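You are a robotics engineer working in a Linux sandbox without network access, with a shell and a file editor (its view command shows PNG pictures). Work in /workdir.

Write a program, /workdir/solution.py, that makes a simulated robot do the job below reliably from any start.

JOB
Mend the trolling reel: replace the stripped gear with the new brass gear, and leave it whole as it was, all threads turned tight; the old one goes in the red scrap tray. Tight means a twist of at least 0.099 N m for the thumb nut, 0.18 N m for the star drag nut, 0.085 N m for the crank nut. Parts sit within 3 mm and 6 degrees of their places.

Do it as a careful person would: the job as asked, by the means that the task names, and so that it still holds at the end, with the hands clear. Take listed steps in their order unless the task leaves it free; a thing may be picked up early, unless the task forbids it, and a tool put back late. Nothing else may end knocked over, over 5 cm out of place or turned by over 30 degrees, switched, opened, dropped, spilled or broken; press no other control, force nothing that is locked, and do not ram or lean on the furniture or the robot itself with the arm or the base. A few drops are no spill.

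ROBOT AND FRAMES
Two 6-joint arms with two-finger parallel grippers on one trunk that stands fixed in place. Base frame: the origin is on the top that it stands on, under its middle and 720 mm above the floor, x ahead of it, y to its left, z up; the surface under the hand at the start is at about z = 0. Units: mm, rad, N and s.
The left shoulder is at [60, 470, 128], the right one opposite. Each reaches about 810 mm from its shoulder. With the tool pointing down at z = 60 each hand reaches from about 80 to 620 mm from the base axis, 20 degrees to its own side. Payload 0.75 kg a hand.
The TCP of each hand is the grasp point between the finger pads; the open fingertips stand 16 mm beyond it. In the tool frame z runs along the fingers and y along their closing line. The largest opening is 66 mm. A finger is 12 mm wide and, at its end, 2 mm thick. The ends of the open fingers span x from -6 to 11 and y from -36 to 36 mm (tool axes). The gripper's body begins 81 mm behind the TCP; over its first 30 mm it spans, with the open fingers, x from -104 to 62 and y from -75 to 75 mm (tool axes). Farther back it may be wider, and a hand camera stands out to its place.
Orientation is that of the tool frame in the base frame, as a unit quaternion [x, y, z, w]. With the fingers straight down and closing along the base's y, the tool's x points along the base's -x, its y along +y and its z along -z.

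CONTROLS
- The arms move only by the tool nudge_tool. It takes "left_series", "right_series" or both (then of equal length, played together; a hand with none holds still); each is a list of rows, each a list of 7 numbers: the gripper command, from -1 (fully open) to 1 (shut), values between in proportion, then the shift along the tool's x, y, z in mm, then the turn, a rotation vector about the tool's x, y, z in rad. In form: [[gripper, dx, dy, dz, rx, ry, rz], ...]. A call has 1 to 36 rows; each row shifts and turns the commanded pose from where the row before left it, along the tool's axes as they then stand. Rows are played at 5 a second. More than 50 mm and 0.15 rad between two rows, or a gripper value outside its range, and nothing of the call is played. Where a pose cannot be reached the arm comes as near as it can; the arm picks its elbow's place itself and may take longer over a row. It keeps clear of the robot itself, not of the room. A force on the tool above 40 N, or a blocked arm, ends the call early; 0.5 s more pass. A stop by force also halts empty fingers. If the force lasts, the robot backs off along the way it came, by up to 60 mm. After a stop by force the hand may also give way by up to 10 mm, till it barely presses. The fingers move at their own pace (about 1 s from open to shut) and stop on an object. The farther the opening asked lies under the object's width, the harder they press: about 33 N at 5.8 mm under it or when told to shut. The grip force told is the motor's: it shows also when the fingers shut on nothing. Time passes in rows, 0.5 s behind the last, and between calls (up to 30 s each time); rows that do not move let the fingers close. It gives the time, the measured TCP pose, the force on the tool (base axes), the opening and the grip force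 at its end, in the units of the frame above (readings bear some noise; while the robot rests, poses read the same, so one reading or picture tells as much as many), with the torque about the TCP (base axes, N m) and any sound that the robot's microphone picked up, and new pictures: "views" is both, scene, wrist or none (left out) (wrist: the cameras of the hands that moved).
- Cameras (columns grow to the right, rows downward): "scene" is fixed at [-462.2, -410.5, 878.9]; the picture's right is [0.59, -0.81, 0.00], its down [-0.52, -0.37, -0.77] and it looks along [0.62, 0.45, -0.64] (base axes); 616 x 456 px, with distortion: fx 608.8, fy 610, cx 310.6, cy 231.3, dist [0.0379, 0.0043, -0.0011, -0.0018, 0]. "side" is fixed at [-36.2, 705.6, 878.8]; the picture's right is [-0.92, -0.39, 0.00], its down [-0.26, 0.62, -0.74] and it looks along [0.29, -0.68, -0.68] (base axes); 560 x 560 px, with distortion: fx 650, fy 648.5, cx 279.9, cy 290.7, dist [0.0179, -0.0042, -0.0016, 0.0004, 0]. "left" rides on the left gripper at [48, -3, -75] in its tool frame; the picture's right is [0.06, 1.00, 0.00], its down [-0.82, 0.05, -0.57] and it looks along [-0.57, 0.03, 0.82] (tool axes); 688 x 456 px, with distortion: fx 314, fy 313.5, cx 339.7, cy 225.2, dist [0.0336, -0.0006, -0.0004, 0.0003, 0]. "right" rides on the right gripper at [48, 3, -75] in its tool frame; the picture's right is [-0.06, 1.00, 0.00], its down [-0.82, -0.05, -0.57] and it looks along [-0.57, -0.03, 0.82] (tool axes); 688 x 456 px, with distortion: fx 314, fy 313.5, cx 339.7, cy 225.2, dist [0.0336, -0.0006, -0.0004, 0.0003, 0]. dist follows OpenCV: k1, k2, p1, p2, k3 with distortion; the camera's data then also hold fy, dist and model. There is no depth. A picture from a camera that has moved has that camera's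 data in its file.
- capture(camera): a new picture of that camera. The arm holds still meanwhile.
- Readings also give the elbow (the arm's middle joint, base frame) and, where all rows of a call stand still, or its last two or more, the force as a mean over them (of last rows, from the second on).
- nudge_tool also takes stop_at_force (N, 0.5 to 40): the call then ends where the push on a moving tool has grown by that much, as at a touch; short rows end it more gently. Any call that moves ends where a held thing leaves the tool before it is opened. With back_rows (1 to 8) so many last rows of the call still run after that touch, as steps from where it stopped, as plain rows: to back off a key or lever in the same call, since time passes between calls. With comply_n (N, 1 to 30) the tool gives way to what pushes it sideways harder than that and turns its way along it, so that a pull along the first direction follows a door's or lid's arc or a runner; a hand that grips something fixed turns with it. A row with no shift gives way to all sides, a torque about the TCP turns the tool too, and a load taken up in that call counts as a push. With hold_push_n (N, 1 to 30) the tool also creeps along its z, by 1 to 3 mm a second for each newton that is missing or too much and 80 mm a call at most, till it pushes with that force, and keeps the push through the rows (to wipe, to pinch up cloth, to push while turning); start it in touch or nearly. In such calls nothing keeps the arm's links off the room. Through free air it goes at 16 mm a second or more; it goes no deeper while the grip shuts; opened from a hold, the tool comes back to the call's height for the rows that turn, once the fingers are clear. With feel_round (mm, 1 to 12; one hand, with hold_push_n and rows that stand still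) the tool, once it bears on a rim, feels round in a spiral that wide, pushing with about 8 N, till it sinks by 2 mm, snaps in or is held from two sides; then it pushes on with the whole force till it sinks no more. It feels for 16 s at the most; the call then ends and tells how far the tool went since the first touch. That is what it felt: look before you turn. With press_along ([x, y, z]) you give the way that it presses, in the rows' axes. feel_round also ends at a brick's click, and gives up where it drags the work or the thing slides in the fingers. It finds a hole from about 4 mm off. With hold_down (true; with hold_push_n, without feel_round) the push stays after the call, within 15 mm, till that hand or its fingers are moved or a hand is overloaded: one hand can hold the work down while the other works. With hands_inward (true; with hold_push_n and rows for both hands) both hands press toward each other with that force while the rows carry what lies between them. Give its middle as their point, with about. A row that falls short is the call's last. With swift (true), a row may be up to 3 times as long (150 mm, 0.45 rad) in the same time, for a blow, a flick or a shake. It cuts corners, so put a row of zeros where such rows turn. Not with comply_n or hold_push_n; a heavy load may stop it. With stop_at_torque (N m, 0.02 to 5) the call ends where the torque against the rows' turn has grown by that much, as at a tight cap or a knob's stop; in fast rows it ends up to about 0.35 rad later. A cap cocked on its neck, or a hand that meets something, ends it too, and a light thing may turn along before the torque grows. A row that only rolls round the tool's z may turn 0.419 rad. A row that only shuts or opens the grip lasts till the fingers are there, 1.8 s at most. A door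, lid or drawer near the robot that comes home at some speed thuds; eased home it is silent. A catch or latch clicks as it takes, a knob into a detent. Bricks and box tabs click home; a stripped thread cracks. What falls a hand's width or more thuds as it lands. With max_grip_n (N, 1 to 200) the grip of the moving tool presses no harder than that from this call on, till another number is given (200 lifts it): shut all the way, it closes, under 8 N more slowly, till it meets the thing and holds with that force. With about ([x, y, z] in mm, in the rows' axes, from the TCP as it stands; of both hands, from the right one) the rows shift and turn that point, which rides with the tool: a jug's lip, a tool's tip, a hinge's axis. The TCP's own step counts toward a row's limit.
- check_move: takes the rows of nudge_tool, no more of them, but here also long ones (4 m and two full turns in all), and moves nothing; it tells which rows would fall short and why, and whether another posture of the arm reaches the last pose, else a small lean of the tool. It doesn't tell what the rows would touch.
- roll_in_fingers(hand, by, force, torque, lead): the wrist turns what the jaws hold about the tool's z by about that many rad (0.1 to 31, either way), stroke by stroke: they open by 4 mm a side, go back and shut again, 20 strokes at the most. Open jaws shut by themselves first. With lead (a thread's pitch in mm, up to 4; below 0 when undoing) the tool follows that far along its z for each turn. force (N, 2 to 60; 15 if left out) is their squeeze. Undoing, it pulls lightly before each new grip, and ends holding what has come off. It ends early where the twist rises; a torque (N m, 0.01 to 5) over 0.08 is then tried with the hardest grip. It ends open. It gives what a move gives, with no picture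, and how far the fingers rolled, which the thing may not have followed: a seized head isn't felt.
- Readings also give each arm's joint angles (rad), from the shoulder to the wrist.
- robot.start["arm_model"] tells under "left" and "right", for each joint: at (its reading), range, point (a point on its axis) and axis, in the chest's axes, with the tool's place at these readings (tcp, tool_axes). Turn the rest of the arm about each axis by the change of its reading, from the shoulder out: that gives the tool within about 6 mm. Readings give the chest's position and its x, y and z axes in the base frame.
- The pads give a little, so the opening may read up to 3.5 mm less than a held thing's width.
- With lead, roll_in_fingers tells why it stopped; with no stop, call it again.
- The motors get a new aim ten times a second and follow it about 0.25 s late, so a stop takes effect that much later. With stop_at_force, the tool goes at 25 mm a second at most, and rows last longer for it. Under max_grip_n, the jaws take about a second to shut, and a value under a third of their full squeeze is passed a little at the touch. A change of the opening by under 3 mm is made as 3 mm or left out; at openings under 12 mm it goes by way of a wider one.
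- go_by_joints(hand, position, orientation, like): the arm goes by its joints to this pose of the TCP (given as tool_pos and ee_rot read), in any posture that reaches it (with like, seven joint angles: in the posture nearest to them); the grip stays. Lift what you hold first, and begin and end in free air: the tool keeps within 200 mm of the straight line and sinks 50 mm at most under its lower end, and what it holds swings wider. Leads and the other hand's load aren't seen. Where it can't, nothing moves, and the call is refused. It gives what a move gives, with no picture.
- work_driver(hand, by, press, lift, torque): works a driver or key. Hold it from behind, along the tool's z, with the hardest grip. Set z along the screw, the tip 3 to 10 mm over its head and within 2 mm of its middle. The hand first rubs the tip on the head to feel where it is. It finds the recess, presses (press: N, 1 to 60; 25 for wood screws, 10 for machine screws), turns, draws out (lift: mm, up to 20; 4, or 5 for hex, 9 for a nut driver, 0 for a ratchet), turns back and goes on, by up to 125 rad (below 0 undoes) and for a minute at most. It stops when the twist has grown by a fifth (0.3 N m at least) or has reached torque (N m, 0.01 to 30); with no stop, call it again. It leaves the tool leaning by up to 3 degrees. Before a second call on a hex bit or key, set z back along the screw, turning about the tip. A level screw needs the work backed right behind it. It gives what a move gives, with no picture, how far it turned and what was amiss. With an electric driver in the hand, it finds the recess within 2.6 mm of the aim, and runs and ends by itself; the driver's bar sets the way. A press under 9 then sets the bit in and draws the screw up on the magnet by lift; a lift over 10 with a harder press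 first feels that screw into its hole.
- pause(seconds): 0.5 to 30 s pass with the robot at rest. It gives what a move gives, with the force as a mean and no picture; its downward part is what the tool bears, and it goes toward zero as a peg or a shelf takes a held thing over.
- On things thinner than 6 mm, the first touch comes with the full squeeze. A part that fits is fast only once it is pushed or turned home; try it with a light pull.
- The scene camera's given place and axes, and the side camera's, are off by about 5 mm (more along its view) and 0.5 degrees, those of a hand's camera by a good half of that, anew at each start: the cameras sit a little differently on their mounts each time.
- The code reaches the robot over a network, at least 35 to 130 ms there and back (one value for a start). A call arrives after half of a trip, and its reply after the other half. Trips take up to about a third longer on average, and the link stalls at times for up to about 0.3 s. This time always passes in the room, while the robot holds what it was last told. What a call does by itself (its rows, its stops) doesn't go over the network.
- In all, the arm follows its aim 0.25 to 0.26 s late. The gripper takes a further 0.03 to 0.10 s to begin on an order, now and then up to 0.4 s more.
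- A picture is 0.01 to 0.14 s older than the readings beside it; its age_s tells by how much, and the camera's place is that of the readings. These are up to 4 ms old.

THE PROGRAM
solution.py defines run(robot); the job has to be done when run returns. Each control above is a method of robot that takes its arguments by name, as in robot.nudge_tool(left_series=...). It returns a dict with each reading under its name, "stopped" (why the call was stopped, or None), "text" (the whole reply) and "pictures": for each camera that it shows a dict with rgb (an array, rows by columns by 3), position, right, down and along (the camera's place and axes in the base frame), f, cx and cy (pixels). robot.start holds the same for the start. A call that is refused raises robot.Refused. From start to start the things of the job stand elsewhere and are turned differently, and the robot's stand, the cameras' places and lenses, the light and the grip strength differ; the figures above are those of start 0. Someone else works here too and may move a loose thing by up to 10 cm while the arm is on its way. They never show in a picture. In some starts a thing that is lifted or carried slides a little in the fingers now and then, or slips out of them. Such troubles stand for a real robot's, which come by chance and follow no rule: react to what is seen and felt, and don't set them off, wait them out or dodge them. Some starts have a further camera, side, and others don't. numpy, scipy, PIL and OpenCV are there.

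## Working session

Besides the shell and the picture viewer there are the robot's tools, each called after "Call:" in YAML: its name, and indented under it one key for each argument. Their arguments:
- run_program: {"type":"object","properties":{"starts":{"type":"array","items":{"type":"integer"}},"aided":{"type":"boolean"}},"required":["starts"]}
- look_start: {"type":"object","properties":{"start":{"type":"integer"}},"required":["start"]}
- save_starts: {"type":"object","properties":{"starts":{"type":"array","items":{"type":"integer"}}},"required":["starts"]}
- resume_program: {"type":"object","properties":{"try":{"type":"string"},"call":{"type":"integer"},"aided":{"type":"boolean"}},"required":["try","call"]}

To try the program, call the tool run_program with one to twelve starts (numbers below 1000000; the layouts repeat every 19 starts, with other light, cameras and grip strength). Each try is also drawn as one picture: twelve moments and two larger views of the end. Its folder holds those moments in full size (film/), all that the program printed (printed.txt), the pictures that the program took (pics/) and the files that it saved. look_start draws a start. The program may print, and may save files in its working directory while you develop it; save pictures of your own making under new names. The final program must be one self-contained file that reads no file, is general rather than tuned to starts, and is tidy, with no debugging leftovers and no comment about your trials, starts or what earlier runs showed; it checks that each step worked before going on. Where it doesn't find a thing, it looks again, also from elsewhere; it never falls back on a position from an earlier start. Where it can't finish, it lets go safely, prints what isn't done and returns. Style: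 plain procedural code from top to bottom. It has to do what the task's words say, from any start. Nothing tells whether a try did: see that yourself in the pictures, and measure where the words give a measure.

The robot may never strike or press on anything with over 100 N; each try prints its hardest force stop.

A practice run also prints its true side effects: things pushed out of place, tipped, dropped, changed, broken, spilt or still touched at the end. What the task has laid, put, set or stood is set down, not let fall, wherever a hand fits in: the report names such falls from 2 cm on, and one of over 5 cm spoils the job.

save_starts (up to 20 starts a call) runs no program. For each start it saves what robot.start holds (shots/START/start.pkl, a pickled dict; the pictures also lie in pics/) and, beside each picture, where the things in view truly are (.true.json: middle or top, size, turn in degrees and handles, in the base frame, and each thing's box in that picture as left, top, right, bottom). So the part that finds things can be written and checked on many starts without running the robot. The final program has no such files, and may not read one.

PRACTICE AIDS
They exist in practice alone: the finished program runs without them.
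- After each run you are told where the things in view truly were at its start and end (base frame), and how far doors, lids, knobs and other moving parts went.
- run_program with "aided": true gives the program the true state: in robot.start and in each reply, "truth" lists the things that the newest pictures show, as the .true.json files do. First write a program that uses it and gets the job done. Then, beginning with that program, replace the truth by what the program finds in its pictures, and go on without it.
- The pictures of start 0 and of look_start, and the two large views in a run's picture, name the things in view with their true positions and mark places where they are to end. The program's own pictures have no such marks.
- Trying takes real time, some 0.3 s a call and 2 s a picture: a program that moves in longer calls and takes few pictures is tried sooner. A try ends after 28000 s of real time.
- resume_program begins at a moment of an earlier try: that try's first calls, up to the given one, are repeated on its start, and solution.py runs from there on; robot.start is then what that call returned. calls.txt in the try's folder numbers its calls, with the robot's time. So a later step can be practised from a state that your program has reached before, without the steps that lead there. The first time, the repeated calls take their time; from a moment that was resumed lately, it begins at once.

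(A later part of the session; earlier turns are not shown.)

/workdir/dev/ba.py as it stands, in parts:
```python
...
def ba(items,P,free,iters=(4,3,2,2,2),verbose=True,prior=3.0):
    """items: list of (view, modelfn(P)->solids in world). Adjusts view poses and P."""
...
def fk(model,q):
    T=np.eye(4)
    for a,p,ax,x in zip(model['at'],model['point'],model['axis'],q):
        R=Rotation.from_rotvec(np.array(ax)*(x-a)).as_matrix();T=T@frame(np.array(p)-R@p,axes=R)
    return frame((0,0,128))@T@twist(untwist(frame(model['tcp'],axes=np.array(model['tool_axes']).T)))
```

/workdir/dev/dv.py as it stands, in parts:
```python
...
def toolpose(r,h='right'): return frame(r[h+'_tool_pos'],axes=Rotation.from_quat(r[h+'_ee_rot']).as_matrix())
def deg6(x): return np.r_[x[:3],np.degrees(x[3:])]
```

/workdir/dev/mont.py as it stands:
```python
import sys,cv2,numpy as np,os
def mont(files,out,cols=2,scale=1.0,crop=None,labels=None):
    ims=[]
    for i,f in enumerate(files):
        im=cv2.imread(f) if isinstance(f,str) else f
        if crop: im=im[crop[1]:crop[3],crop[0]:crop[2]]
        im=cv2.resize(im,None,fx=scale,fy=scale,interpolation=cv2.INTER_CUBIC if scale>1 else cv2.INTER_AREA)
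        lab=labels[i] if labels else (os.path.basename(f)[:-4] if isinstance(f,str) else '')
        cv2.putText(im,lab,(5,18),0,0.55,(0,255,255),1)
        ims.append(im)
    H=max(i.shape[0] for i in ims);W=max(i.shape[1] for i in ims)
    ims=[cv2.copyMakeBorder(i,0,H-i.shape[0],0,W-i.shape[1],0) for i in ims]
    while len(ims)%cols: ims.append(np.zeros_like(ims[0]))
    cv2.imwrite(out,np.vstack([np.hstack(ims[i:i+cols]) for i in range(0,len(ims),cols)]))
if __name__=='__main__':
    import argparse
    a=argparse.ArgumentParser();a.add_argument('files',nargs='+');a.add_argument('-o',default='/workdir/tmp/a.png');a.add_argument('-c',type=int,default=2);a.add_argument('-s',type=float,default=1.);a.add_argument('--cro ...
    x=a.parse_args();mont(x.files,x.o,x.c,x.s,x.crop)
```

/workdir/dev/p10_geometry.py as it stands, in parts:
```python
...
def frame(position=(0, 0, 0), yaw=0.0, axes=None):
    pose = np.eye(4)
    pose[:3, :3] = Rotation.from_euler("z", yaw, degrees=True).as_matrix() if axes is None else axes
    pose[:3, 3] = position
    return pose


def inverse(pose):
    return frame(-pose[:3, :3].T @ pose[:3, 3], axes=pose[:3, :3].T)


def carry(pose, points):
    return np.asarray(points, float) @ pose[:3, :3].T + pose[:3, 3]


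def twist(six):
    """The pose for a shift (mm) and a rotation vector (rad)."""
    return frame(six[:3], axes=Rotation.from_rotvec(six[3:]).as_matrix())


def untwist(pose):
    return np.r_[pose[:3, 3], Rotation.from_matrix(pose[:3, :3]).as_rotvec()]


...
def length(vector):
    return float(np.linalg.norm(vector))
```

View /workdir/tmp/a.png

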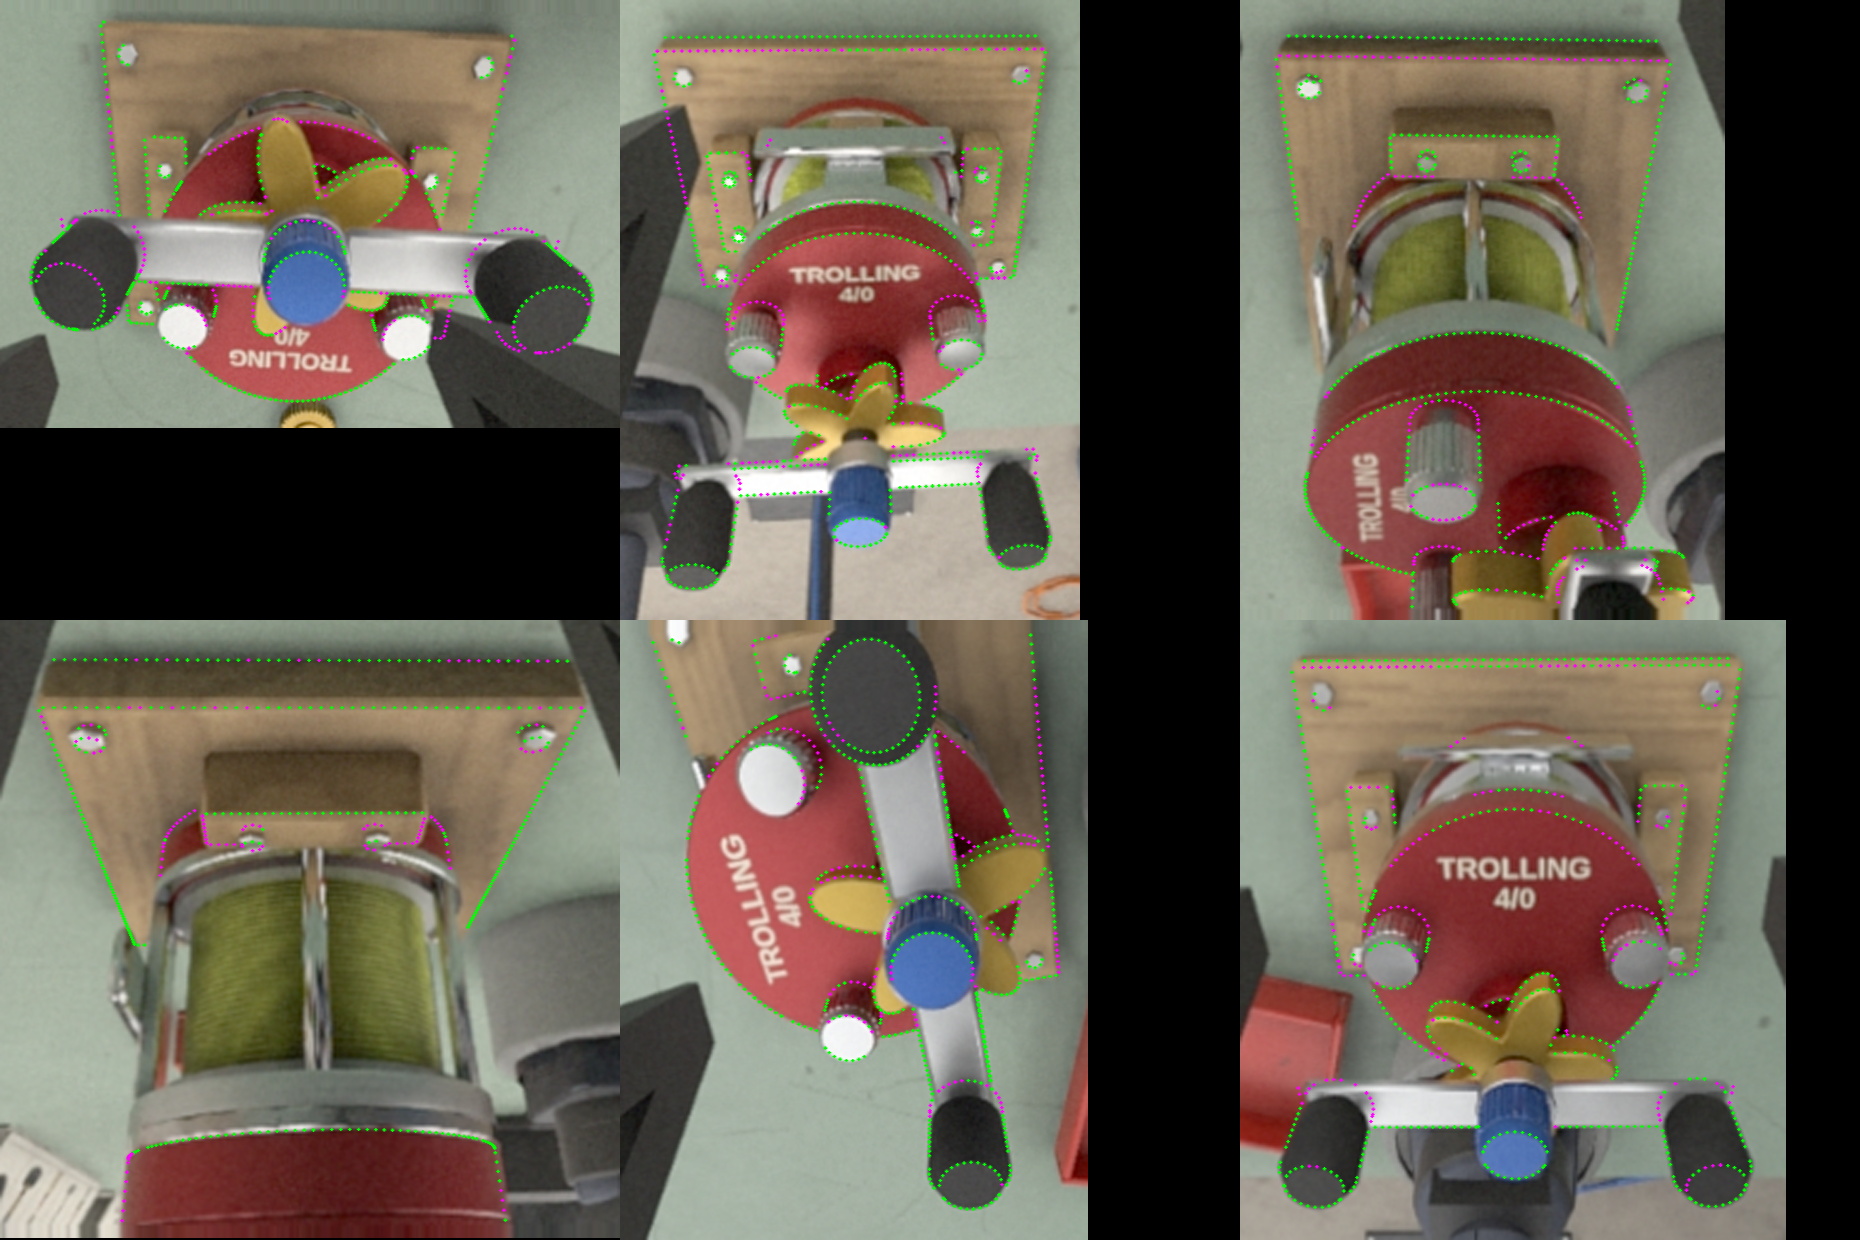

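```bash
cd /workdir; cat > tmp/t.py <<'E'
exec(open('dev/ba.py').read())
from scipy.optimize import least_squares
P,D=pickle.load(open('tmp/ba0.pkl','rb'))
J=[0,1,3,4,5,6]
for s in (0,14,11):
    am=pickle.load(open(f'shots/{s}/start.pkl','rb'))['arm_model']['right']
    d=[(m,p) for m,p in D if m[0]==s]
    print('start',s,'fk vs read',np.abs([deg6(untwist(inverse(m[3])@fk(am,m[4]))) for m,p in d]).max(0))
    M=twist(np.mean([untwist(inverse(m[3])@m[2]) for m,p in d],0))
    print(' mount',M[:3,3], 'raw err',deg6(untwist(frame(-d[4][0][3][:3,3])@d[4][1]@inverse(d[4][0][2])@frame(d[4][0][3][:3,3]))))
    def pred(m,x,dq=0):
        q=np.array(m[4]);dd=np.zeros(7);dd[J]=x[:6]+dq
        return fk(am,q+dd)@inverse(fk(am,q))@m[3]@twist(x[6:12])@inverse(m[3])@m[2]
    def res(x):
        return np.concatenate([untwist(inverse(M)@twist(np.zeros(6))@M@M@inverse(pred(m,x))@p@inverse(M))*[1,1,1,200,200,200] for m,p in d]+[x[6:12]*[.3,.3,.3,200,200,200]])
    x=least_squares(res,np.zeros(12),x_scale=[.01]*6+[1]*3+[.01]*3).x
    print(' offs',np.degrees(x[:6]),'mount',deg6(x[6:]),'rms',deg6(res(x)[:-6].reshape(-1,6).std(0)/[1,1,1,200,200,200]))
    if s!=0: continue
    for m,p in d:
        dq=least_squares(lambda z:untwist(inverse(pred(m,x,z))@p)*[1,1,1,200,200,200],np.zeros(6)).x
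        e=frame(-m[3][:3,3])@p@inverse(pred(m,x))@frame(m[3][:3,3])
        print(m[1],np.array(m[4])[J],'dq',np.degrees(dq),'tcp',deg6(untwist(e)))
E
python3 tmp/t.py
```

```text
start 0 fk vs read [0.59 0.46 0.53 0.15 0.15 0.1 ]
 mount [ 47.52   3.16 -74.93] raw err [ 3.56 -9.33  0.42 -2.82  0.97  4.74]
 offs [-1.47  0.56 -0.24  0.24  2.91 -6.28] mount [ 4.01  0.4  -2.82 -0.4   0.02 -0.  ] rms [0.7  0.86 0.58 0.16 0.19 0.11]
0 [ 1.36 -0.15  1.5  -0.01  1.8   0.31] dq [ 0.05 -0.   -0.05  0.05 -0.01 -0.18] tcp [-0.43  0.24  0.27  0.08  0.05  0.24]
1 [ 1.38 -0.11  1.65 -0.01  1.6  -0.02] dq [ 0.02 -0.09  0.15  0.1  -0.09 -0.05] tcp [-0.58 -0.24 -0.25  0.06  0.1   0.08]
2 [ 1.45  0.02  1.65 -0.01  1.48  0.06] dq [ 0.02 -0.18  0.24  0.16 -0.09 -0.08] tcp [-0.81 -0.77 -0.04  0.06  0.16  0.08]
3 [ 1.45  0.02  1.65 -0.01  1.48  0.75] dq [ 0.07  0.14 -0.13 -0.    0.17  0.15] tcp [-0.39  0.16 -0.23 -0.18  0.02 -0.08]
4 [ 1.45  0.02  1.65 -0.01  1.48  1.45] dq [-0.09  0.04  0.04  0.05 -0.07 -0.08] tcp [ 0.38  0.06 -0.45 -0.    0.06 -0.02]
5 [ 1.45  0.02  1.65 -0.01  1.48  2.15] dq [-0.12  0.05 -0.05 -0.05  0.07 -0.2 ] tcp [ 0.9  -0.11 -0.03 -0.07 -0.03  0.08]
6 [ 1.45  0.02  1.65 -0.01  1.48  1.46] dq [-0.09  0.04 -0.02  0.04 -0.01 -0.08] tcp [ 0.41  0.09 -0.15 -0.01  0.05 -0.01]
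7 [ 1.45  0.02  1.65 -0.01  1.48  1.45] dq [-0.02  0.05 -0.01 -0.04 -0.04 -0.01] tcp [ 0.26  0.19 -0.28 -0.01 -0.04 -0.  ]
8 [ 1.46  0.02  1.66 -0.01  1.48  1.46] dq [-0.06  0.08 -0.04  0.03 -0.03 -0.06] tcp [ 0.28  0.3  -0.35 -0.02  0.04  0.  ]
9 [ 1.46  0.05  1.65 -0.01  1.48  1.46] dq [-0.1   0.02  0.02  0.03 -0.02 -0.09] tcp [ 0.5  -0.06 -0.2  -0.01  0.04 -0.02]
10 [ 1.45  0.01  1.66 -0.01  1.47  1.45] dq [-0.06  0.05  0.03  0.04 -0.04 -0.06] tcp [ 0.23  0.05 -0.44 -0.03  0.04  0.  ]
11 [ 1.45  0.01  1.65 -0.01  1.48  1.45] dq [-0.04  0.06 -0.01  0.02 -0.03 -0.07] tcp [ 0.22  0.18 -0.32 -0.02  0.03  0.02]
12 [ 1.45  0.05  1.65 -0.01  1.48  1.45] dq [-0.08  0.01  0.04  0.02 -0.06 -0.11] tcp [ 0.44 -0.05 -0.26  0.01  0.03  0.03]
13 [ 1.45  0.01  1.66 -0.02  1.48  1.45] dq [-0.04  0.01  0.05 -0.02 -0.1  -0.09] tcp [ 0.33  0.1  -0.34  0.04 -0.02  0.05]
14 [ 1.45  0.02  1.65 -0.01  1.48  1.45] dq [-0.1   0.01  0.11  0.02 -0.17 -0.14] tcp [ 0.55  0.07 -0.66  0.05  0.02  0.04]
15 [ 1.46  0.02  1.66 -0.02  1.47  1.46] dq [-0.07 -0.01  0.15  0.03 -0.18 -0.13] tcp [ 0.36 -0.05 -0.7   0.05  0.03  0.06]
16 [ 1.32  0.04  1.59 -0.02  1.52 -0.25] dq [ 0.19 -0.08  0.08  0.11 -0.09  0.28] tcp [-1.49  0.36  0.1   0.11  0.06 -0.1 ]
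17 [ 1.32  0.04  1.59 -0.02  1.52 -1.04] dq [-0.03  0.07 -0.19  0.22  0.25 -0.27] tcp [-0.57  0.09  0.61 -0.06  0.26  0.22]
18 [ 1.24  0.07  1.55 -0.01  1.52 -1.9 ] dq [ 0.51 -0.17 -0.17 -0.69  0.16  0.54] tcp [-0.88  0.18  1.91 -0.08 -0.74  0.  ]
19 [ 1.13  0.14  1.52 -0.01  1.48 -2.01] dq [-0.04  0.35 -0.66  0.13  0.44 -0.08] tcp [ 0.5   1.4   1.02 -0.05  0.18  0.02]
20 [ 1.14 -0.1   1.83 -0.01  1.43 -1.22] dq [ 0.05  0.   -0.09  0.02 -0.03  0.3 ] tcp [-0.06  0.62  0.44  0.1  -0.05 -0.25]
21 [ 1.31 -0.33  2.06 -0.01  1.44 -0.26] dq [-0.32  0.1  -0.08  0.1   0.07 -0.22] tcp [ 1.07 -0.13 -0.03 -0.06  0.13 -0.12]
22 [ 1.31 -0.29  2.24 -0.01  1.18 -0.26] dq [-0.48  0.1  -0.21  0.02  0.28 -0.26] tcp [ 1.94 -0.42  0.56 -0.17  0.08 -0.23]
23 [ 1.2  -0.39  2.62  0.19  0.61 -0.53] dq [-1.87 -0.18  0.38  1.9  -0.05 -3.09] tcp [ 2.97 -2.11 -0.38  0.53  0.56 -0.09]
24 [ 1.49 -0.08  1.75 -0.2   1.64 -0.08] dq [ 0.04 -0.19  0.31 -0.14 -0.21  0.07] tcp [ 0.2  -0.75 -0.49  0.08 -0.16  0.04]
25 [1.36 0.32 1.25 0.09 1.91 0.32] dq [ 0.26 -0.03 -0.1  -0.2   0.18  0.15] tcp [-1.14 -0.16  0.72 -0.13 -0.23  0.14]
26 [1.29 0.3  1.16 0.24 1.97 0.83] dq [ 0.35  0.22 -0.39 -0.19  0.35  0.19] tcp [-1.55  0.52  0.26 -0.29 -0.18  0.24]
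start 14 fk vs read [0.45 0.49 0.51 0.17 0.14 0.15]
 mount [ 47.84   3.05 -74.91] raw err [-0.61  1.36 -2.41  0.44  0.6   3.13]
 offs [-0.11 -0.2   0.62  0.53 -0.8  -3.23] mount [-0.27  0.81  0.73 -0.03  0.13  0.  ] rms [0.36 0.23 0.46 0.14 0.18 0.09]
start 11 fk vs read [0.32 0.64 0.64 0.1  0.11 0.18]
 mount [ 47.22   2.74 -74.86] raw err [11.65 -5.32 -1.45 -2.48 -2.08  0.3 ]
 offs [ 0.07  0.9  -0.55 -2.31  1.74 -0.1 ] mount [-4.25 -1.59 -0.68  0.16 -0.08 -0.  ] rms [0.6  0.56 0.58 0.18 0.16 0.1 ]
```

```bash
cd /workdir; cat > dev/p40_arm.py <<'E'
# ---------------------------------------------------------------------------------------------
# The arm's kinematics, in its six moving joints (rad).
# ---------------------------------------------------------------------------------------------


def make_chain(start, hand):
    model = start["arm_model"][hand]
    moving = [k for k, axis in enumerate(model["axis"]) if length(axis) > 0.5]
    chest = frame(start["chest position"], axes=np.array(start["chest axes"]).T)
    axes = np.array(model["axis"])[moving] @ chest[:3, :3].T
    return {"moving": moving, "at": np.array(model["at"])[moving], "range": np.array(model["range"])[moving],
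            "points": carry(chest, model["point"])[moving], "axes": axes / np.linalg.norm(axes, axis=1, keepdims=True),
            "tool": twist(untwist(chest @ frame(model["tcp"], axes=np.array(model["tool_axes"]).T)))}


def forward(chain, joints):
    """The tool's pose, and its Jacobian (shift of the TCP and turn, base axes)."""
    turns = Rotation.from_rotvec(chain["axes"] * (joints - chain["at"])[:, None]).as_matrix()
    pose, points, axes = np.eye(4), [], []
    for turn, point, axis in zip(turns, chain["points"], chain["axes"]):
        points.append(carry(pose, point))
        axes.append(pose[:3, :3] @ axis)
        pose = pose @ frame(point - turn @ point, axes=turn)
    pose = pose @ chain["tool"]
    return pose, np.vstack([np.cross(axes, pose[:3, 3] - points).T, np.transpose(axes)])


def gap_between(pose, goal):
    """Shift and turn (base axes) that take a pose to another."""
    return np.r_[goal[:3, 3] - pose[:3, 3], Rotation.from_matrix(goal[:3, :3] @ pose[:3, :3].T).as_rotvec()]


def joints_for(chain, goal, near):
    """The joint angles next to given ones that put the tool at a pose, or as close as they can."""
    joints, scale = np.array(near, float), np.array([1, 1, 1, 200, 200, 200])
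    for _ in range(40):
        pose, jacobian = forward(chain, joints)
        error, jacobian = gap_between(pose, goal) * scale, jacobian * scale[:, None]
        if length(error) < 0.005:
            break
        step = np.linalg.solve(jacobian.T @ jacobian + np.eye(6) * 4, jacobian.T @ error)
        joints += step / max(1.0, length(step) / 0.4)
    return joints


E
cat > tmp/t.py <<'E'
exec(open('dev/dv.py').read())
for s in (0,14,11):
    st=pickle.load(open(f'shots/{s}/start.pkl','rb'));ch=make_chain(st,'right')
    L=pickle.load(open(f'runs/003_start{s}/log.pkl','rb'));E=[];Tq=[]
    for r in L:
        q=joints_for(ch,toolpose(r),np.array(r['right_joint angles'])[ch['moving']])
        c=joints_for(ch,frame(r['cmd'][0],axes=r['cmd'][1]),q)
        J=forward(ch,q)[1];tau=J.T@np.r_[np.array(r['right_wrist_force'])/1000,r['right_ft_torque']]
        E.append(c-q);Tq.append(tau)
        if s==0: print((c-q)*1000,tau,(q-np.array(r['right_joint angles'])[ch['moving']])*1000)
    E=np.array(E);Tq=np.array(Tq)
    for j in range(6):
        a=np.polyfit(Tq[:,j],E[:,j]*1000,1);print(s,j,'mrad/Nm, bias',a,'res',np.std(E[:,j]*1000-np.polyval(a,Tq[:,j])).round(2),'tau range',np.percentile(Tq[:,j],[5,95]),'lag',np.percentile(E[:,j]*1000,[5,95]))
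E
python3 tmp/t.py
```

```text
[-6.45  3.93 -0.77 14.49 -3.91 -3.19] [-0.32 -0.43  1.31 -0.16  1.05 -0.04] [ 0.85 -0.66  1.12 -0.3  -0.45  0.55]
[-5.89  0.26  6.32 14.06 -5.08 -7.92] [ 0.12 -1.83 -1.99  0.06  0.04  0.02] [-0.68  1.35 -1.25 -0.14  0.72 -1.82]
[-7.17 -2.52 -2.36 13.   -1.8  -6.71] [-0.51 -0.52  0.9  -0.25  1.19 -0.02] [-0.39  1.01  0.23  0.97 -0.24 -0.02]
[-8.8  -1.61 -6.15 15.3   4.28  0.23] [ 0.3  -1.71 -3.18  0.16 -1.02 -0.01] [ 1.17 -0.1   2.27 -0.85 -1.61  0.05]
[-8.29 -3.23 -4.86 14.92  1.81 -3.73] [-0.33 -0.24  1.87 -0.18  1.26 -0.04] [ 0.71 -0.69  1.23 -0.27  0.31 -0.83]
[-8.15 -3.79 -4.85 14.73  1.1  -3.01] [ 0.16 -0.68 -0.67  0.07 -0.09 -0.03] [ 0.73 -0.24 -0.64 -0.25  0.47  1.75]
[ -8.27  -3.4   -5.98  12.89   2.8  -13.53] [ 0.11 -0.59 -0.67  0.08  0.04 -0.  ] [ 0.69 -0.52  0.34 -0.24 -0.68  1.98]
[-2.24 -3.99 -5.94 12.94  3.44 -3.51] [-0.56 -1.07 -2.06 -0.3  -0.64 -0.01] [-0.34  0.07  0.3  -0.29 -1.32 -1.04]
[-11.4   -4.65  -8.16  13.33   2.24 -14.72] [ 0.36 -0.45 -0.14  0.23  0.07  0.04] [ 0.83  0.73  0.53 -0.67 -0.12  1.17]
[ -9.28 -31.12  -0.96  13.67   1.45 -10.76] [ 0.33 -0.21 -5.18  0.2  -3.21  0.02] [-0.3  -0.79  0.33 -1.02 -2.33 -0.79]
[ -5.96   2.76 -17.82  12.93   8.53  -7.29] [-0.23  1.02  4.81 -0.1   2.45 -0.03] [ 0.38 -1.68  2.19 -0.28 -2.41 -1.26]
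[-7.11  0.84 -3.11 14.66 -2.06 -8.45] [-0.44 -1.94 -2.3  -0.27 -0.19 -0.02] [-0.47  0.24 -0.53 -0.01  1.17 -0.1 ]
[ -6.05 -33.97   1.79  12.51  -4.59  -5.37] [-0.02 -0.31 -5.14 -0.08 -3.13  0.05] [-1.53  0.05 -0.42  2.14 -0.29 -1.18]
[ -4.56   3.08 -16.57  15.41   3.26  -4.09] [-0.34  0.81  3.54 -0.1   1.88 -0.02] [ 0.98  0.01  0.93  1.24 -1.14 -0.46]
[-1.98 -7.03 -5.97 10.2  -3.89 -0.96] [-0.07  0.57  2.47  0.06  1.48 -0.  ] [-0.6  -0.89  0.33 -0.54 -0.99 -0.59]
[-12.11  -6.93 -12.52  19.79   5.58 -12.16] [ 0.02  0.86  1.89 -0.06  0.52  0.01] [ 1.53 -0.99 -0.11 -0.13  0.54  0.61]
[-11.96   2.39 -12.43  16.5    2.52 -10.08] [0.71 1.1  4.83 0.37 2.59 0.03] [-0.15  0.2   0.11  0.23  0.52 -0.72]
[ -9.36   1.45 -10.27  17.27   2.27  -8.99] [ 0.08  0.75  3.62  0.02  2.14 -0.01] [ 1.45  1.17 -0.08 -1.06  0.45  2.01]
[-6.62 -0.42 -9.54 10.8   3.04 -9.18] [0.04 1.03 4.94 0.04 2.75 0.03] [-0.31  1.1   0.65  2.29 -1.48 -1.22]
[ -9.92  -1.46  -6.5   11.46  -2.14 -10.98] [0.15 1.04 4.56 0.22 2.9  0.06] [-0.27  1.02 -0.52  1.65  0.85 -0.63]
[ -3.56 -24.29   3.26  13.21  -4.46   0.24] [-0.13  0.08 -4.72 -0.23 -3.1  -0.03] [ 1.1   0.18 -1.32 -0.08  1.5   1.31]
[ -6.65 -23.27   4.42  13.45   1.9   -0.12] [-0.   -0.08 -4.37 -0.19 -2.85 -0.04] [-0.93  0.14  0.46  0.26 -0.34 -1.14]
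[-5.85 -1.15  3.85 12.87  1.93 -3.63] [ 0.12 -1.51 -2.23 -0.02 -0.01 -0.06] [0.27 0.67 0.05 0.82 0.97 0.41]
[ -6.6  -24.42   4.05  27.6    5.48 -17.91] [ 0.26 -0.33 -4.25  0.25 -2.05 -0.08] [-0.57  0.87  0.55  1.65 -1.3  -0.44]
[ -6.35   6.33 -16.77   6.23   2.58  -9.15] [-0.59  0.67  4.59  0.37  2.14 -0.04] [-0.75  0.11  0.63 -0.64 -0.86  0.06]
[-7.52 -3.66 -6.28 17.78 -0.1  -0.23] [ 0.34  1.33  5.03 -0.19  2.63 -0.01] [ 0.26  2.52 -1.47 -0.52  1.89 -0.72]
[-10.93 -35.99 -12.27  16.     4.79  -0.95] [-0.16  2.5   0.22 -0.22 -1.24 -0.02] [ 0.43 -1.54  2.13 -1.   -3.31  0.22]
0 0 mrad/Nm, bias [-4.33 -7.47] res 2.21 tau range [-0.54  0.35] lag [-11.79  -2.64]
0 1 mrad/Nm, bias [-1.83 -7.26] res 12.02 tau range [-1.79  1.26] lag [-33.12   3.68]
0 2 mrad/Nm, bias [-1.47 -5.01] res 4.35 tau range [-5.02  4.91] lag [-16.71   4.31]
0 3 mrad/Nm, bias [-0.31 14.37] res 3.63 tau range [-0.26  0.33] lag [10.38 19.18]
0 4 mrad/Nm, bias [0.26 1.07] res 3.44 tau range [-3.12  2.71] lag [-4.55  5.55]
0 5 mrad/Nm, bias [-35.08  -6.87] res 4.75 tau range [-0.06  0.05] lag [-14.36   0.12]
14 0 mrad/Nm, bias [-3.79 -3.92] res 2.68 tau range [-0.55  0.29] lag [-8.93  0.03]
14 1 mrad/Nm, bias [ 2.92 -4.15] res 13.09 tau range [-2.17  2.45] lag [-31.67  10.32]
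14 2 mrad/Nm, bias [-1.31  2.3 ] res 4.71 tau range [-6.39  6.51] lag [-14.29  10.38]
14 3 mrad/Nm, bias [2.32 9.28] res 3.26 tau range [-0.2   0.28] lag [ 6.44 15.11]
14 4 mrad/Nm, bias [ 0.36 -3.56] res 4.71 tau range [-4.48  4.3 ] lag [-8.27  4.89]
14 5 mrad/Nm, bias [-29.38  -4.09] res 5.1 tau range [-0.07  0.06] lag [-11.97   2.08]
11 0 mrad/Nm, bias [-1.95 -2.72] res 2.99 tau range [-0.71  0.51] lag [-6.65  3.  ]
11 1 mrad/Nm, bias [-2.27 -7.88] res 12.92 tau range [-1.62  1.29] lag [-35.63   6.46]
11 2 mrad/Nm, bias [-1.86 -2.62] res 3.79 tau range [-4.7   4.74] lag [-15.96   6.18]
11 3 mrad/Nm, bias [-0.92 12.14] res 2.14 tau range [-0.45  0.27] lag [ 8.96 15.7 ]
11 4 mrad/Nm, bias [ 0.45 -1.73] res 5.1 tau range [-2.88  2.7 ] lag [-10.46   5.73]
11 5 mrad/Nm, bias [-74.23  -5.89] res 3.25 tau range [-0.06  0.05] lag [-11.43   1.12]
```

```bash
cd /workdir; cat > dev/e3.py <<'E'
import pickle
def run(robot):
    r = robot.start
    ch = make_chain(r, 'right')
    th = {t['name']: t for t in r['truth']}
    x, y = th['crank nut']['centre'][:2]
    def read(r): return frame(r['right_tool_pos'], axes=Rotation.from_quat(r['right_ee_rot']).as_matrix())
    q0 = np.array(r['right_joint angles'])[ch['moving']]
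    cmd = frame(r['right_tool_pos'], axes=np.diag([-1., 1, -1]))
    log = []
    def play(poses, tag, still=1):
        nonlocal cmd, r
        rows = []
        for p in poses:
            rows.append([-1.0] + untwist(inverse(cmd) @ p).tolist()); cmd = p
        r = robot.nudge_tool(right_series=rows + [[-1.0, 0, 0, 0, 0, 0, 0]] * still)
        log.append((tag, cmd, {k: v for k, v in r.items() if k not in ('pictures', 'truth')}))
    def line(goal, n=20):
        g = gap_between(cmd, goal)
        return [frame(cmd[:3, 3] + g[:3] * s, axes=Rotation.from_rotvec(g[3:] * s).as_matrix() @ cmd[:3, :3]) for s in np.arange(1, n + 1) / n]
    D = np.diag([-1., 1, -1, 1])
    play(line(frame((200, -250, 340), 45) @ D), 'go')
    play(line(frame((x + 20, y, 215), 60) @ D), 'go')
    c = joints_for(ch, cmd, np.array(r['right_joint angles'])[ch['moving']])
    for j, step in enumerate((.002, .006, .004, .003, .003, .003)):
        for s in [1] * 10 + [-1] * 20 + [1] * 10:
            c[j] += s * step
            play([forward(ch, c)[0]], ('step', j))
    W = np.array([.004, .018, .010, .004, .005, .007])
    for k in range(6):
        d = np.random.RandomState(k).choice([-1, 1], 6) * W * 2.5
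        play([forward(ch, c + d)[0]], 'off', 3)
        play([forward(ch, c)[0]], 'back', 3)
        play([forward(ch, c + W * a * (-1) ** i)[0] for i, a in enumerate(np.linspace(2.2, 0, 12)) for _ in range(2)], 'degauss', 3)
    play([], 'wait', 20)
    pickle.dump((robot.start['arm_model'], log), open('log.pkl', 'wb'))
E
cat dev/p10_geometry.py dev/p40_arm.py dev/e3.py > solution.py
```

```text
(no output)
```

Call:
run_program:
  starts: [0,14]
  aided: true

```text
start 0: the program ran to its end; ended at 316 s after 261 calls; force stops 0; side effects: none; picture: runs/004_start0/film.png
truly, at the start (base frame, mm): new brass gear middle [245.0, -94.0, 8.0], turned -46.0 degrees; reel side cover middle [125.0, -110.0, 100.0], turned -90.0 degrees; reel crank middle [105.0, -110.0, 154.0], turned -90.0 degrees; thumb nut middle [133.0, -79.0, 113.0], turned -90.0 degrees; thumb nut middle [133.0, -141.0, 113.0], turned -90.0 degrees; star drag nut middle [105.0, -112.0, 123.0], turned -90.0 degrees; crank nut middle [105.0, -110.0, 153.0], turned -90.0 degrees; red scrap tray top [137.0, 147.0, 4.0], turned -85.0 degrees; rod handle leaflet middle [444.0, 630.0, 133.0], turned -90.0 degrees; reel leaflet middle [435.0, -146.0, 133.0], turned -107.0 degrees; reel seat middle [176.0, 765.0, 36.0], turned -74.0 degrees; blue trim ring middle [40.0, 633.0, 4.0], turned -121.0 degrees
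truly, at the end (base frame, mm): new brass gear middle [245.0, -94.0, 8.0], turned -46.0 degrees; reel side cover middle [125.0, -110.0, 100.0], turned -90.0 degrees; reel crank middle [105.0, -110.0, 154.0], turned -90.0 degrees; thumb nut middle [133.0, -79.0, 113.0], turned -90.0 degrees; thumb nut middle [133.0, -141.0, 113.0], turned -90.0 degrees; star drag nut middle [105.0, -112.0, 123.0], turned -90.0 degrees; crank nut middle [105.0, -110.0, 153.0], turned -90.0 degrees; red scrap tray top [137.0, 147.0, 4.0], turned -85.0 degrees; reel leaflet middle [435.0, -146.0, 133.0], turned -107.0 degrees; rod handle leaflet middle [444.0, 630.0, 133.0], turned -90.0 degrees; red scrap tray middle [137.0, 147.0, 13.0], turned -85.0 degrees; reel seat middle [176.0, 765.0, 36.0], turned -74.0 degrees; blue trim ring middle [40.0, 633.0, 4.0], turned -121.0 degrees

start 14: the program ran to its end; ended at 311 s after 261 calls; force stops 0; side effects: none; picture: runs/004_start14/film.png
truly, at the start (base frame, mm): new brass gear middle [81.0, -200.0, 8.0], turned -152.0 degrees; reel side cover middle [125.0, -10.0, 100.0], turned -90.0 degrees; reel crank middle [105.0, -10.0, 154.0], turned -90.0 degrees; thumb nut middle [133.0, 21.0, 113.0], turned -90.0 degrees; thumb nut middle [133.0, -41.0, 113.0], turned -90.0 degrees; star drag nut middle [105.0, -12.0, 123.0], turned -90.0 degrees; crank nut middle [105.0, -10.0, 153.0], turned -90.0 degrees; red scrap tray top [20.0, 128.0, 4.0], turned -105.0 degrees; reel leaflet middle [483.0, -129.0, 133.0], turned -93.0 degrees; rod handle leaflet middle [444.0, 730.0, 133.0], turned -90.0 degrees
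truly, at the end (base frame, mm): new brass gear middle [81.0, -200.0, 8.0], turned -152.0 degrees; reel side cover middle [125.0, -10.0, 100.0], turned -90.0 degrees; reel crank middle [105.0, -10.0, 154.0], turned -90.0 degrees; thumb nut middle [133.0, 21.0, 113.0], turned -90.0 degrees; thumb nut middle [133.0, -41.0, 113.0], turned -90.0 degrees; star drag nut middle [105.0, -12.0, 123.0], turned -90.0 degrees; crank nut middle [105.0, -10.0, 153.0], turned -90.0 degrees; red scrap tray top [20.0, 128.0, 4.0], turned -105.0 degrees; red scrap tray middle [20.0, 128.0, 13.0], turned -105.0 degrees; rod handle leaflet middle [444.0, 730.0, 133.0], turned -90.0 degrees; reel leaflet middle [483.0, -129.0, 133.0], turned -93.0 degrees
```

```bash
cd /workdir; python3 -c "import matplotlib" ; cat > dev/plot.py <<'E'
import cv2,numpy as np
def plot(series,w=460,h=260,title=''):
    im=np.full((h,w,3),255,np.uint8);al=np.vstack([np.c_[x,y] for x,y in series]);lo,hi=al.min(0),al.max(0);hi=np.maximum(hi,lo+1e-6)
    cols=[(200,0,0),(0,0,220),(0,150,0),(0,140,220),(160,0,160),(90,90,90)]
    f=lambda p:(int(45+(p[0]-lo[0])/(hi[0]-lo[0])*(w-55)),int(h-22-(p[1]-lo[1])/(hi[1]-lo[1])*(h-45)))
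    for k in range(5):
        y=lo[1]+(hi[1]-lo[1])*k/4;cv2.line(im,f((lo[0],y)),f((hi[0],y)),(225,225,225));cv2.putText(im,f'{y:.3g}',(0,f((0,y))[1]+4),0,.38,(0,0,0))
        x=lo[0]+(hi[0]-lo[0])*k/4;cv2.putText(im,f'{x:.3g}',(f((x,0))[0]-18,h-5),0,.38,(0,0,0))
    for (x,y),c in zip(series,cols*5):
        p=[f(q) for q in zip(x,y)]
        cv2.polylines(im,[np.array(p)],False,c,1,cv2.LINE_AA)
        for q in p: cv2.circle(im,q,2,c,-1)
    cv2.putText(im,title,(50,14),0,.5,(0,0,0));return im
E
cat > tmp/t.py <<'E'
exec(open('dev/dv.py').read());from plot import plot
ims=[]
for s in (0,14):
    st=pickle.load(open(f'shots/{s}/start.pkl','rb'));ch=make_chain(st,'right')
    am,L=pickle.load(open(f'runs/004_start{s}/log.pkl','rb'))
    Q=[];C=[]
    for tag,cmd,r in L:
        qr=np.array(r['right_joint angles'])[ch['moving']];T=forward(ch,qr)[0];T[:3,3]=r['right_tool_pos']
        q=joints_for(ch,T,qr);Q.append(q);C.append(joints_for(ch,cmd,q))
    Q=np.array(Q)*1000;C=np.array(C)*1000
    for j in range(6):
        m=np.array([t==('step',j) for t,_,_ in L])
        ims.append(plot([(C[m,j]-C[1,j],Q[m,j]-C[1,j])],w=310,title=f'{s} J{j+1}'))
    for i,(t,c,r) in enumerate(L):
        if t in('back','degauss','wait'): print(s,t,C[i]-Q[i],r['right_wrist_force'],r['right_ft_torque'])
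mont(ims,'tmp/a.png',6)
E
python3 tmp/t.py
```

```text
0 back [  4.51 -42.72   4.69  10.21 -14.71  -6.6 ] [1.6, 1.2, -6.5] [-0.34, -0.02, -0.04]
0 degauss [ -1.71 -26.85   9.85   5.23 -10.74  -8.83] [-0.6, 3.9, 0.8] [0.02, 0.01, -0.03]
0 back [ -3.48 -47.01  21.18  10.21 -14.91 -11.59] [0.9, 17.4, 4.6] [-0.32, -0.09, -0.02]
0 degauss [  0.34 -30.94  17.36   5.17 -10.17  -3.77] [0.7, 8.1, 3.1] [-0.32, 0.09, -0.03]
0 back [  1.57 -44.54   8.4    9.11 -14.62 -11.53] [-0.4, 2.7, -7.2] [0.11, -0.14, -0.03]
0 degauss [ -0.19 -23.26   8.43   7.21  -8.92  -6.31] [2.2, 7.8, 4.5] [-0.28, 0.07, 0.03]
0 back [ 1.83 -9.06  5.03  5.2  -8.71 -4.27] [-0.4, -14.7, -7.9] [0.35, 0.04, 0.05]
0 degauss [ -1.43 -25.67  11.08   7.18 -11.15  -9.54] [1.8, 7.9, 2.7] [-0.26, 0.04, 0.02]
0 back [  0.15 -11.11   6.83   3.21 -14.46  -7.96] [-1.6, -13.9, -6.2] [-0.04, 0.13, 0.0]
0 degauss [ -1.15 -22.03   9.3    5.19  -8.01  -3.26] [2.4, 6.8, 5.2] [-0.3, 0.12, 0.03]
0 back [-7.18 -4.98 -4.96  5.2  -0.8  -9.29] [-2.4, -13.6, -7.6] [0.31, 0.08, 0.06]
0 degauss [  0.86 -27.65   7.9    5.19  -4.    -3.25] [0.7, 0.9, -1.9] [0.33, -0.04, 0.02]
0 wait [  0.62 -27.18   8.65   5.23  -5.21  -1.49] [0.7, 2.1, -1.2] [0.23, -0.04, 0.01]
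14 back [  2.55 -36.67  -7.99   9.35 -11.01  -1.4 ] [0.6, -0.2, -6.8] [-0.22, -0.05, -0.05]
14 degauss [ -2.77 -16.49   5.13   3.34 -14.31  -4.73] [-0.3, 0.1, -0.4] [-0.35, 0.05, 0.0]
14 back [ -7.31 -44.74  26.64  12.36 -24.56  -8.25] [1.9, 24.0, 6.2] [-0.36, -0.05, -0.06]
14 degauss [ -4.96 -19.94   7.13   5.34 -16.85  -1.92] [0.0, -6.2, -4.6] [-0.26, 0.05, -0.03]
14 back [  1.37 -42.65   7.05   5.34 -15.07  -6.58] [0.3, -0.7, -9.7] [0.36, -0.13, -0.04]
14 degauss [ -4.58 -22.3   15.31   5.35 -16.67  -3.54] [1.5, 10.5, 5.2] [-0.32, 0.08, 0.03]
14 back [ -2.    -0.27   5.05   5.36 -16.44   1.05] [-2.2, -21.6, -9.9] [0.36, 0.02, 0.07]
14 degauss [ -4.72 -15.67   8.21   7.34 -16.21   0.32] [-0.5, -6.2, -5.9] [0.34, 0.01, -0.01]
14 back [ -2.52  -2.57   4.56   2.35 -19.65   0.53] [-2.4, -18.1, -5.7] [-0.37, 0.16, 0.04]
14 degauss [ -4.11 -20.28  10.07   7.36 -15.45  -1.06] [0.8, -1.0, -3.3] [0.04, 0.0, -0.01]
14 back [-7.43  2.6  -1.71  2.35 -6.55  2.61] [-3.4, -20.1, -7.8] [0.24, 0.03, 0.03]
14 degauss [ -5.51 -19.47   8.77   7.35 -15.97  -6.48] [0.8, 7.7, 2.7] [-0.33, 0.1, 0.0]
14 wait [ -5.51 -21.25  12.54   7.35 -19.96  -6.45] [0.8, 5.6, 2.3] [-0.25, 0.09, 0.0]Traceback (most recent call last):
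  File "<string>", line 1, in <module>
    import matplotlib
ModuleNotFoundError: No module named 'matplotlib'
```

View /workdir/tmp/a.png

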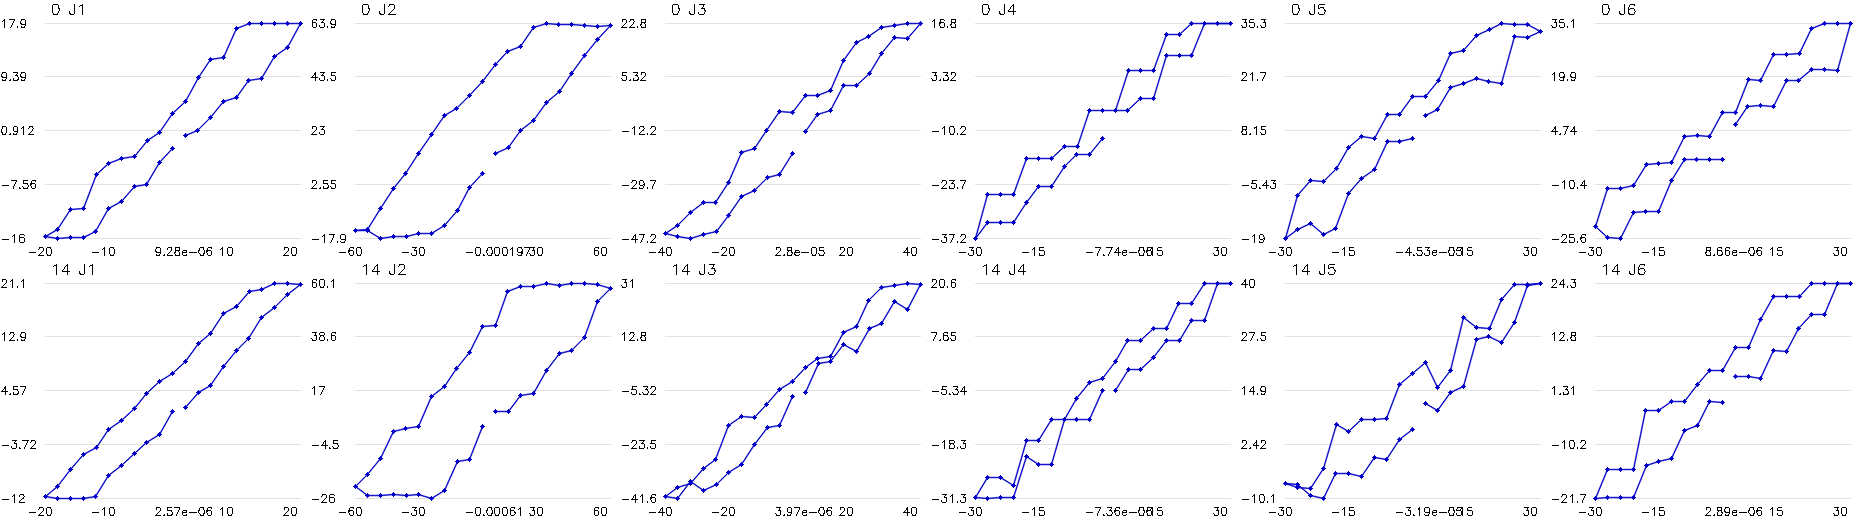

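```bash
cd /workdir; cat > dev/e4.py <<'E'
import pickle
def run(robot):
    r = robot.start
    ch = make_chain(r, 'right')
    th = {t['name']: t for t in r['truth']}
    x, y = th['crank nut']['centre'][:2]
    cmd = frame(r['right_tool_pos'], axes=np.diag([-1., 1, -1]))
    log = []
    def play(poses, tag, still=1):
        nonlocal cmd, r
        rows = []
        for p in poses:
            rows.append([-1.0] + untwist(inverse(cmd) @ p).tolist()); cmd = p
        r = robot.nudge_tool(right_series=rows + [[-1.0, 0, 0, 0, 0, 0, 0]] * still)
        log.append((tag, cmd, {k: v for k, v in r.items() if k not in ('pictures', 'truth')}))
    def line(goal, n=20):
        g = gap_between(cmd, goal)
        return [frame(cmd[:3, 3] + g[:3] * s, axes=Rotation.from_rotvec(g[3:] * s).as_matrix() @ cmd[:3, :3]) for s in np.arange(1, n + 1) / n]
    D = np.diag([-1., 1, -1, 1])
    play(line(frame((200, -250, 340), 45) @ D), 'go')
    play(line(frame((x + 20, y, 215), 60) @ D), 'go')
    c = joints_for(ch, cmd, np.array(r['right_joint angles'])[ch['moving']])
    for j, step in enumerate((.001, .004, .002, .0015, .0015, .0015)):
        for s in [1] * 10 + [-1] * 20 + [1] * 10:
            c[j] += s * step
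            play([forward(ch, c + [0, 0, 0, 0, 0, .04])[0], forward(ch, c)[0]], ('step', j))
    pickle.dump((robot.start['arm_model'], log), open('log.pkl', 'wb'))
E
cat dev/p10_geometry.py dev/p40_arm.py dev/e4.py > solution.py
```

```text
(no output)
```

Call:
run_program:
  starts: [0]
  aided: true

```text
start 0: the program ran to its end; ended at 307 s after 242 calls; force stops 0; side effects: none; picture: runs/005_start0/film.png
truly, at the start (base frame, mm): new brass gear middle [245.0, -94.0, 8.0], turned -46.0 degrees; reel side cover middle [125.0, -110.0, 100.0], turned -90.0 degrees; reel crank middle [105.0, -110.0, 154.0], turned -90.0 degrees; thumb nut middle [133.0, -79.0, 113.0], turned -90.0 degrees; thumb nut middle [133.0, -141.0, 113.0], turned -90.0 degrees; star drag nut middle [105.0, -112.0, 123.0], turned -90.0 degrees; crank nut middle [105.0, -110.0, 153.0], turned -90.0 degrees; red scrap tray top [137.0, 147.0, 4.0], turned -85.0 degrees; rod handle leaflet middle [444.0, 630.0, 133.0], turned -90.0 degrees; reel leaflet middle [435.0, -146.0, 133.0], turned -107.0 degrees; reel seat middle [176.0, 765.0, 36.0], turned -74.0 degrees; blue trim ring middle [40.0, 633.0, 4.0], turned -121.0 degrees
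truly, at the end (base frame, mm): new brass gear middle [245.0, -94.0, 8.0], turned -46.0 degrees; reel side cover middle [125.0, -110.0, 100.0], turned -90.0 degrees; reel crank middle [105.0, -110.0, 154.0], turned -90.0 degrees; thumb nut middle [133.0, -79.0, 113.0], turned -90.0 degrees; thumb nut middle [133.0, -141.0, 113.0], turned -90.0 degrees; star drag nut middle [105.0, -112.0, 123.0], turned -90.0 degrees; crank nut middle [105.0, -110.0, 153.0], turned -90.0 degrees; red scrap tray top [137.0, 147.0, 4.0], turned -85.0 degrees; reel leaflet middle [435.0, -146.0, 133.0], turned -107.0 degrees; rod handle leaflet middle [444.0, 630.0, 133.0], turned -90.0 degrees; red scrap tray middle [137.0, 147.0, 13.0], turned -85.0 degrees; reel seat middle [176.0, 765.0, 36.0], turned -74.0 degrees; blue trim ring middle [40.0, 633.0, 4.0], turned -121.0 degrees
```

```bash
cd /workdir; sed -i 's/for s in (0,14)/for s in (0,)/; s/004_start/005_start/' tmp/t.py; python3 tmp/t.py
```

```text
(no output)
```

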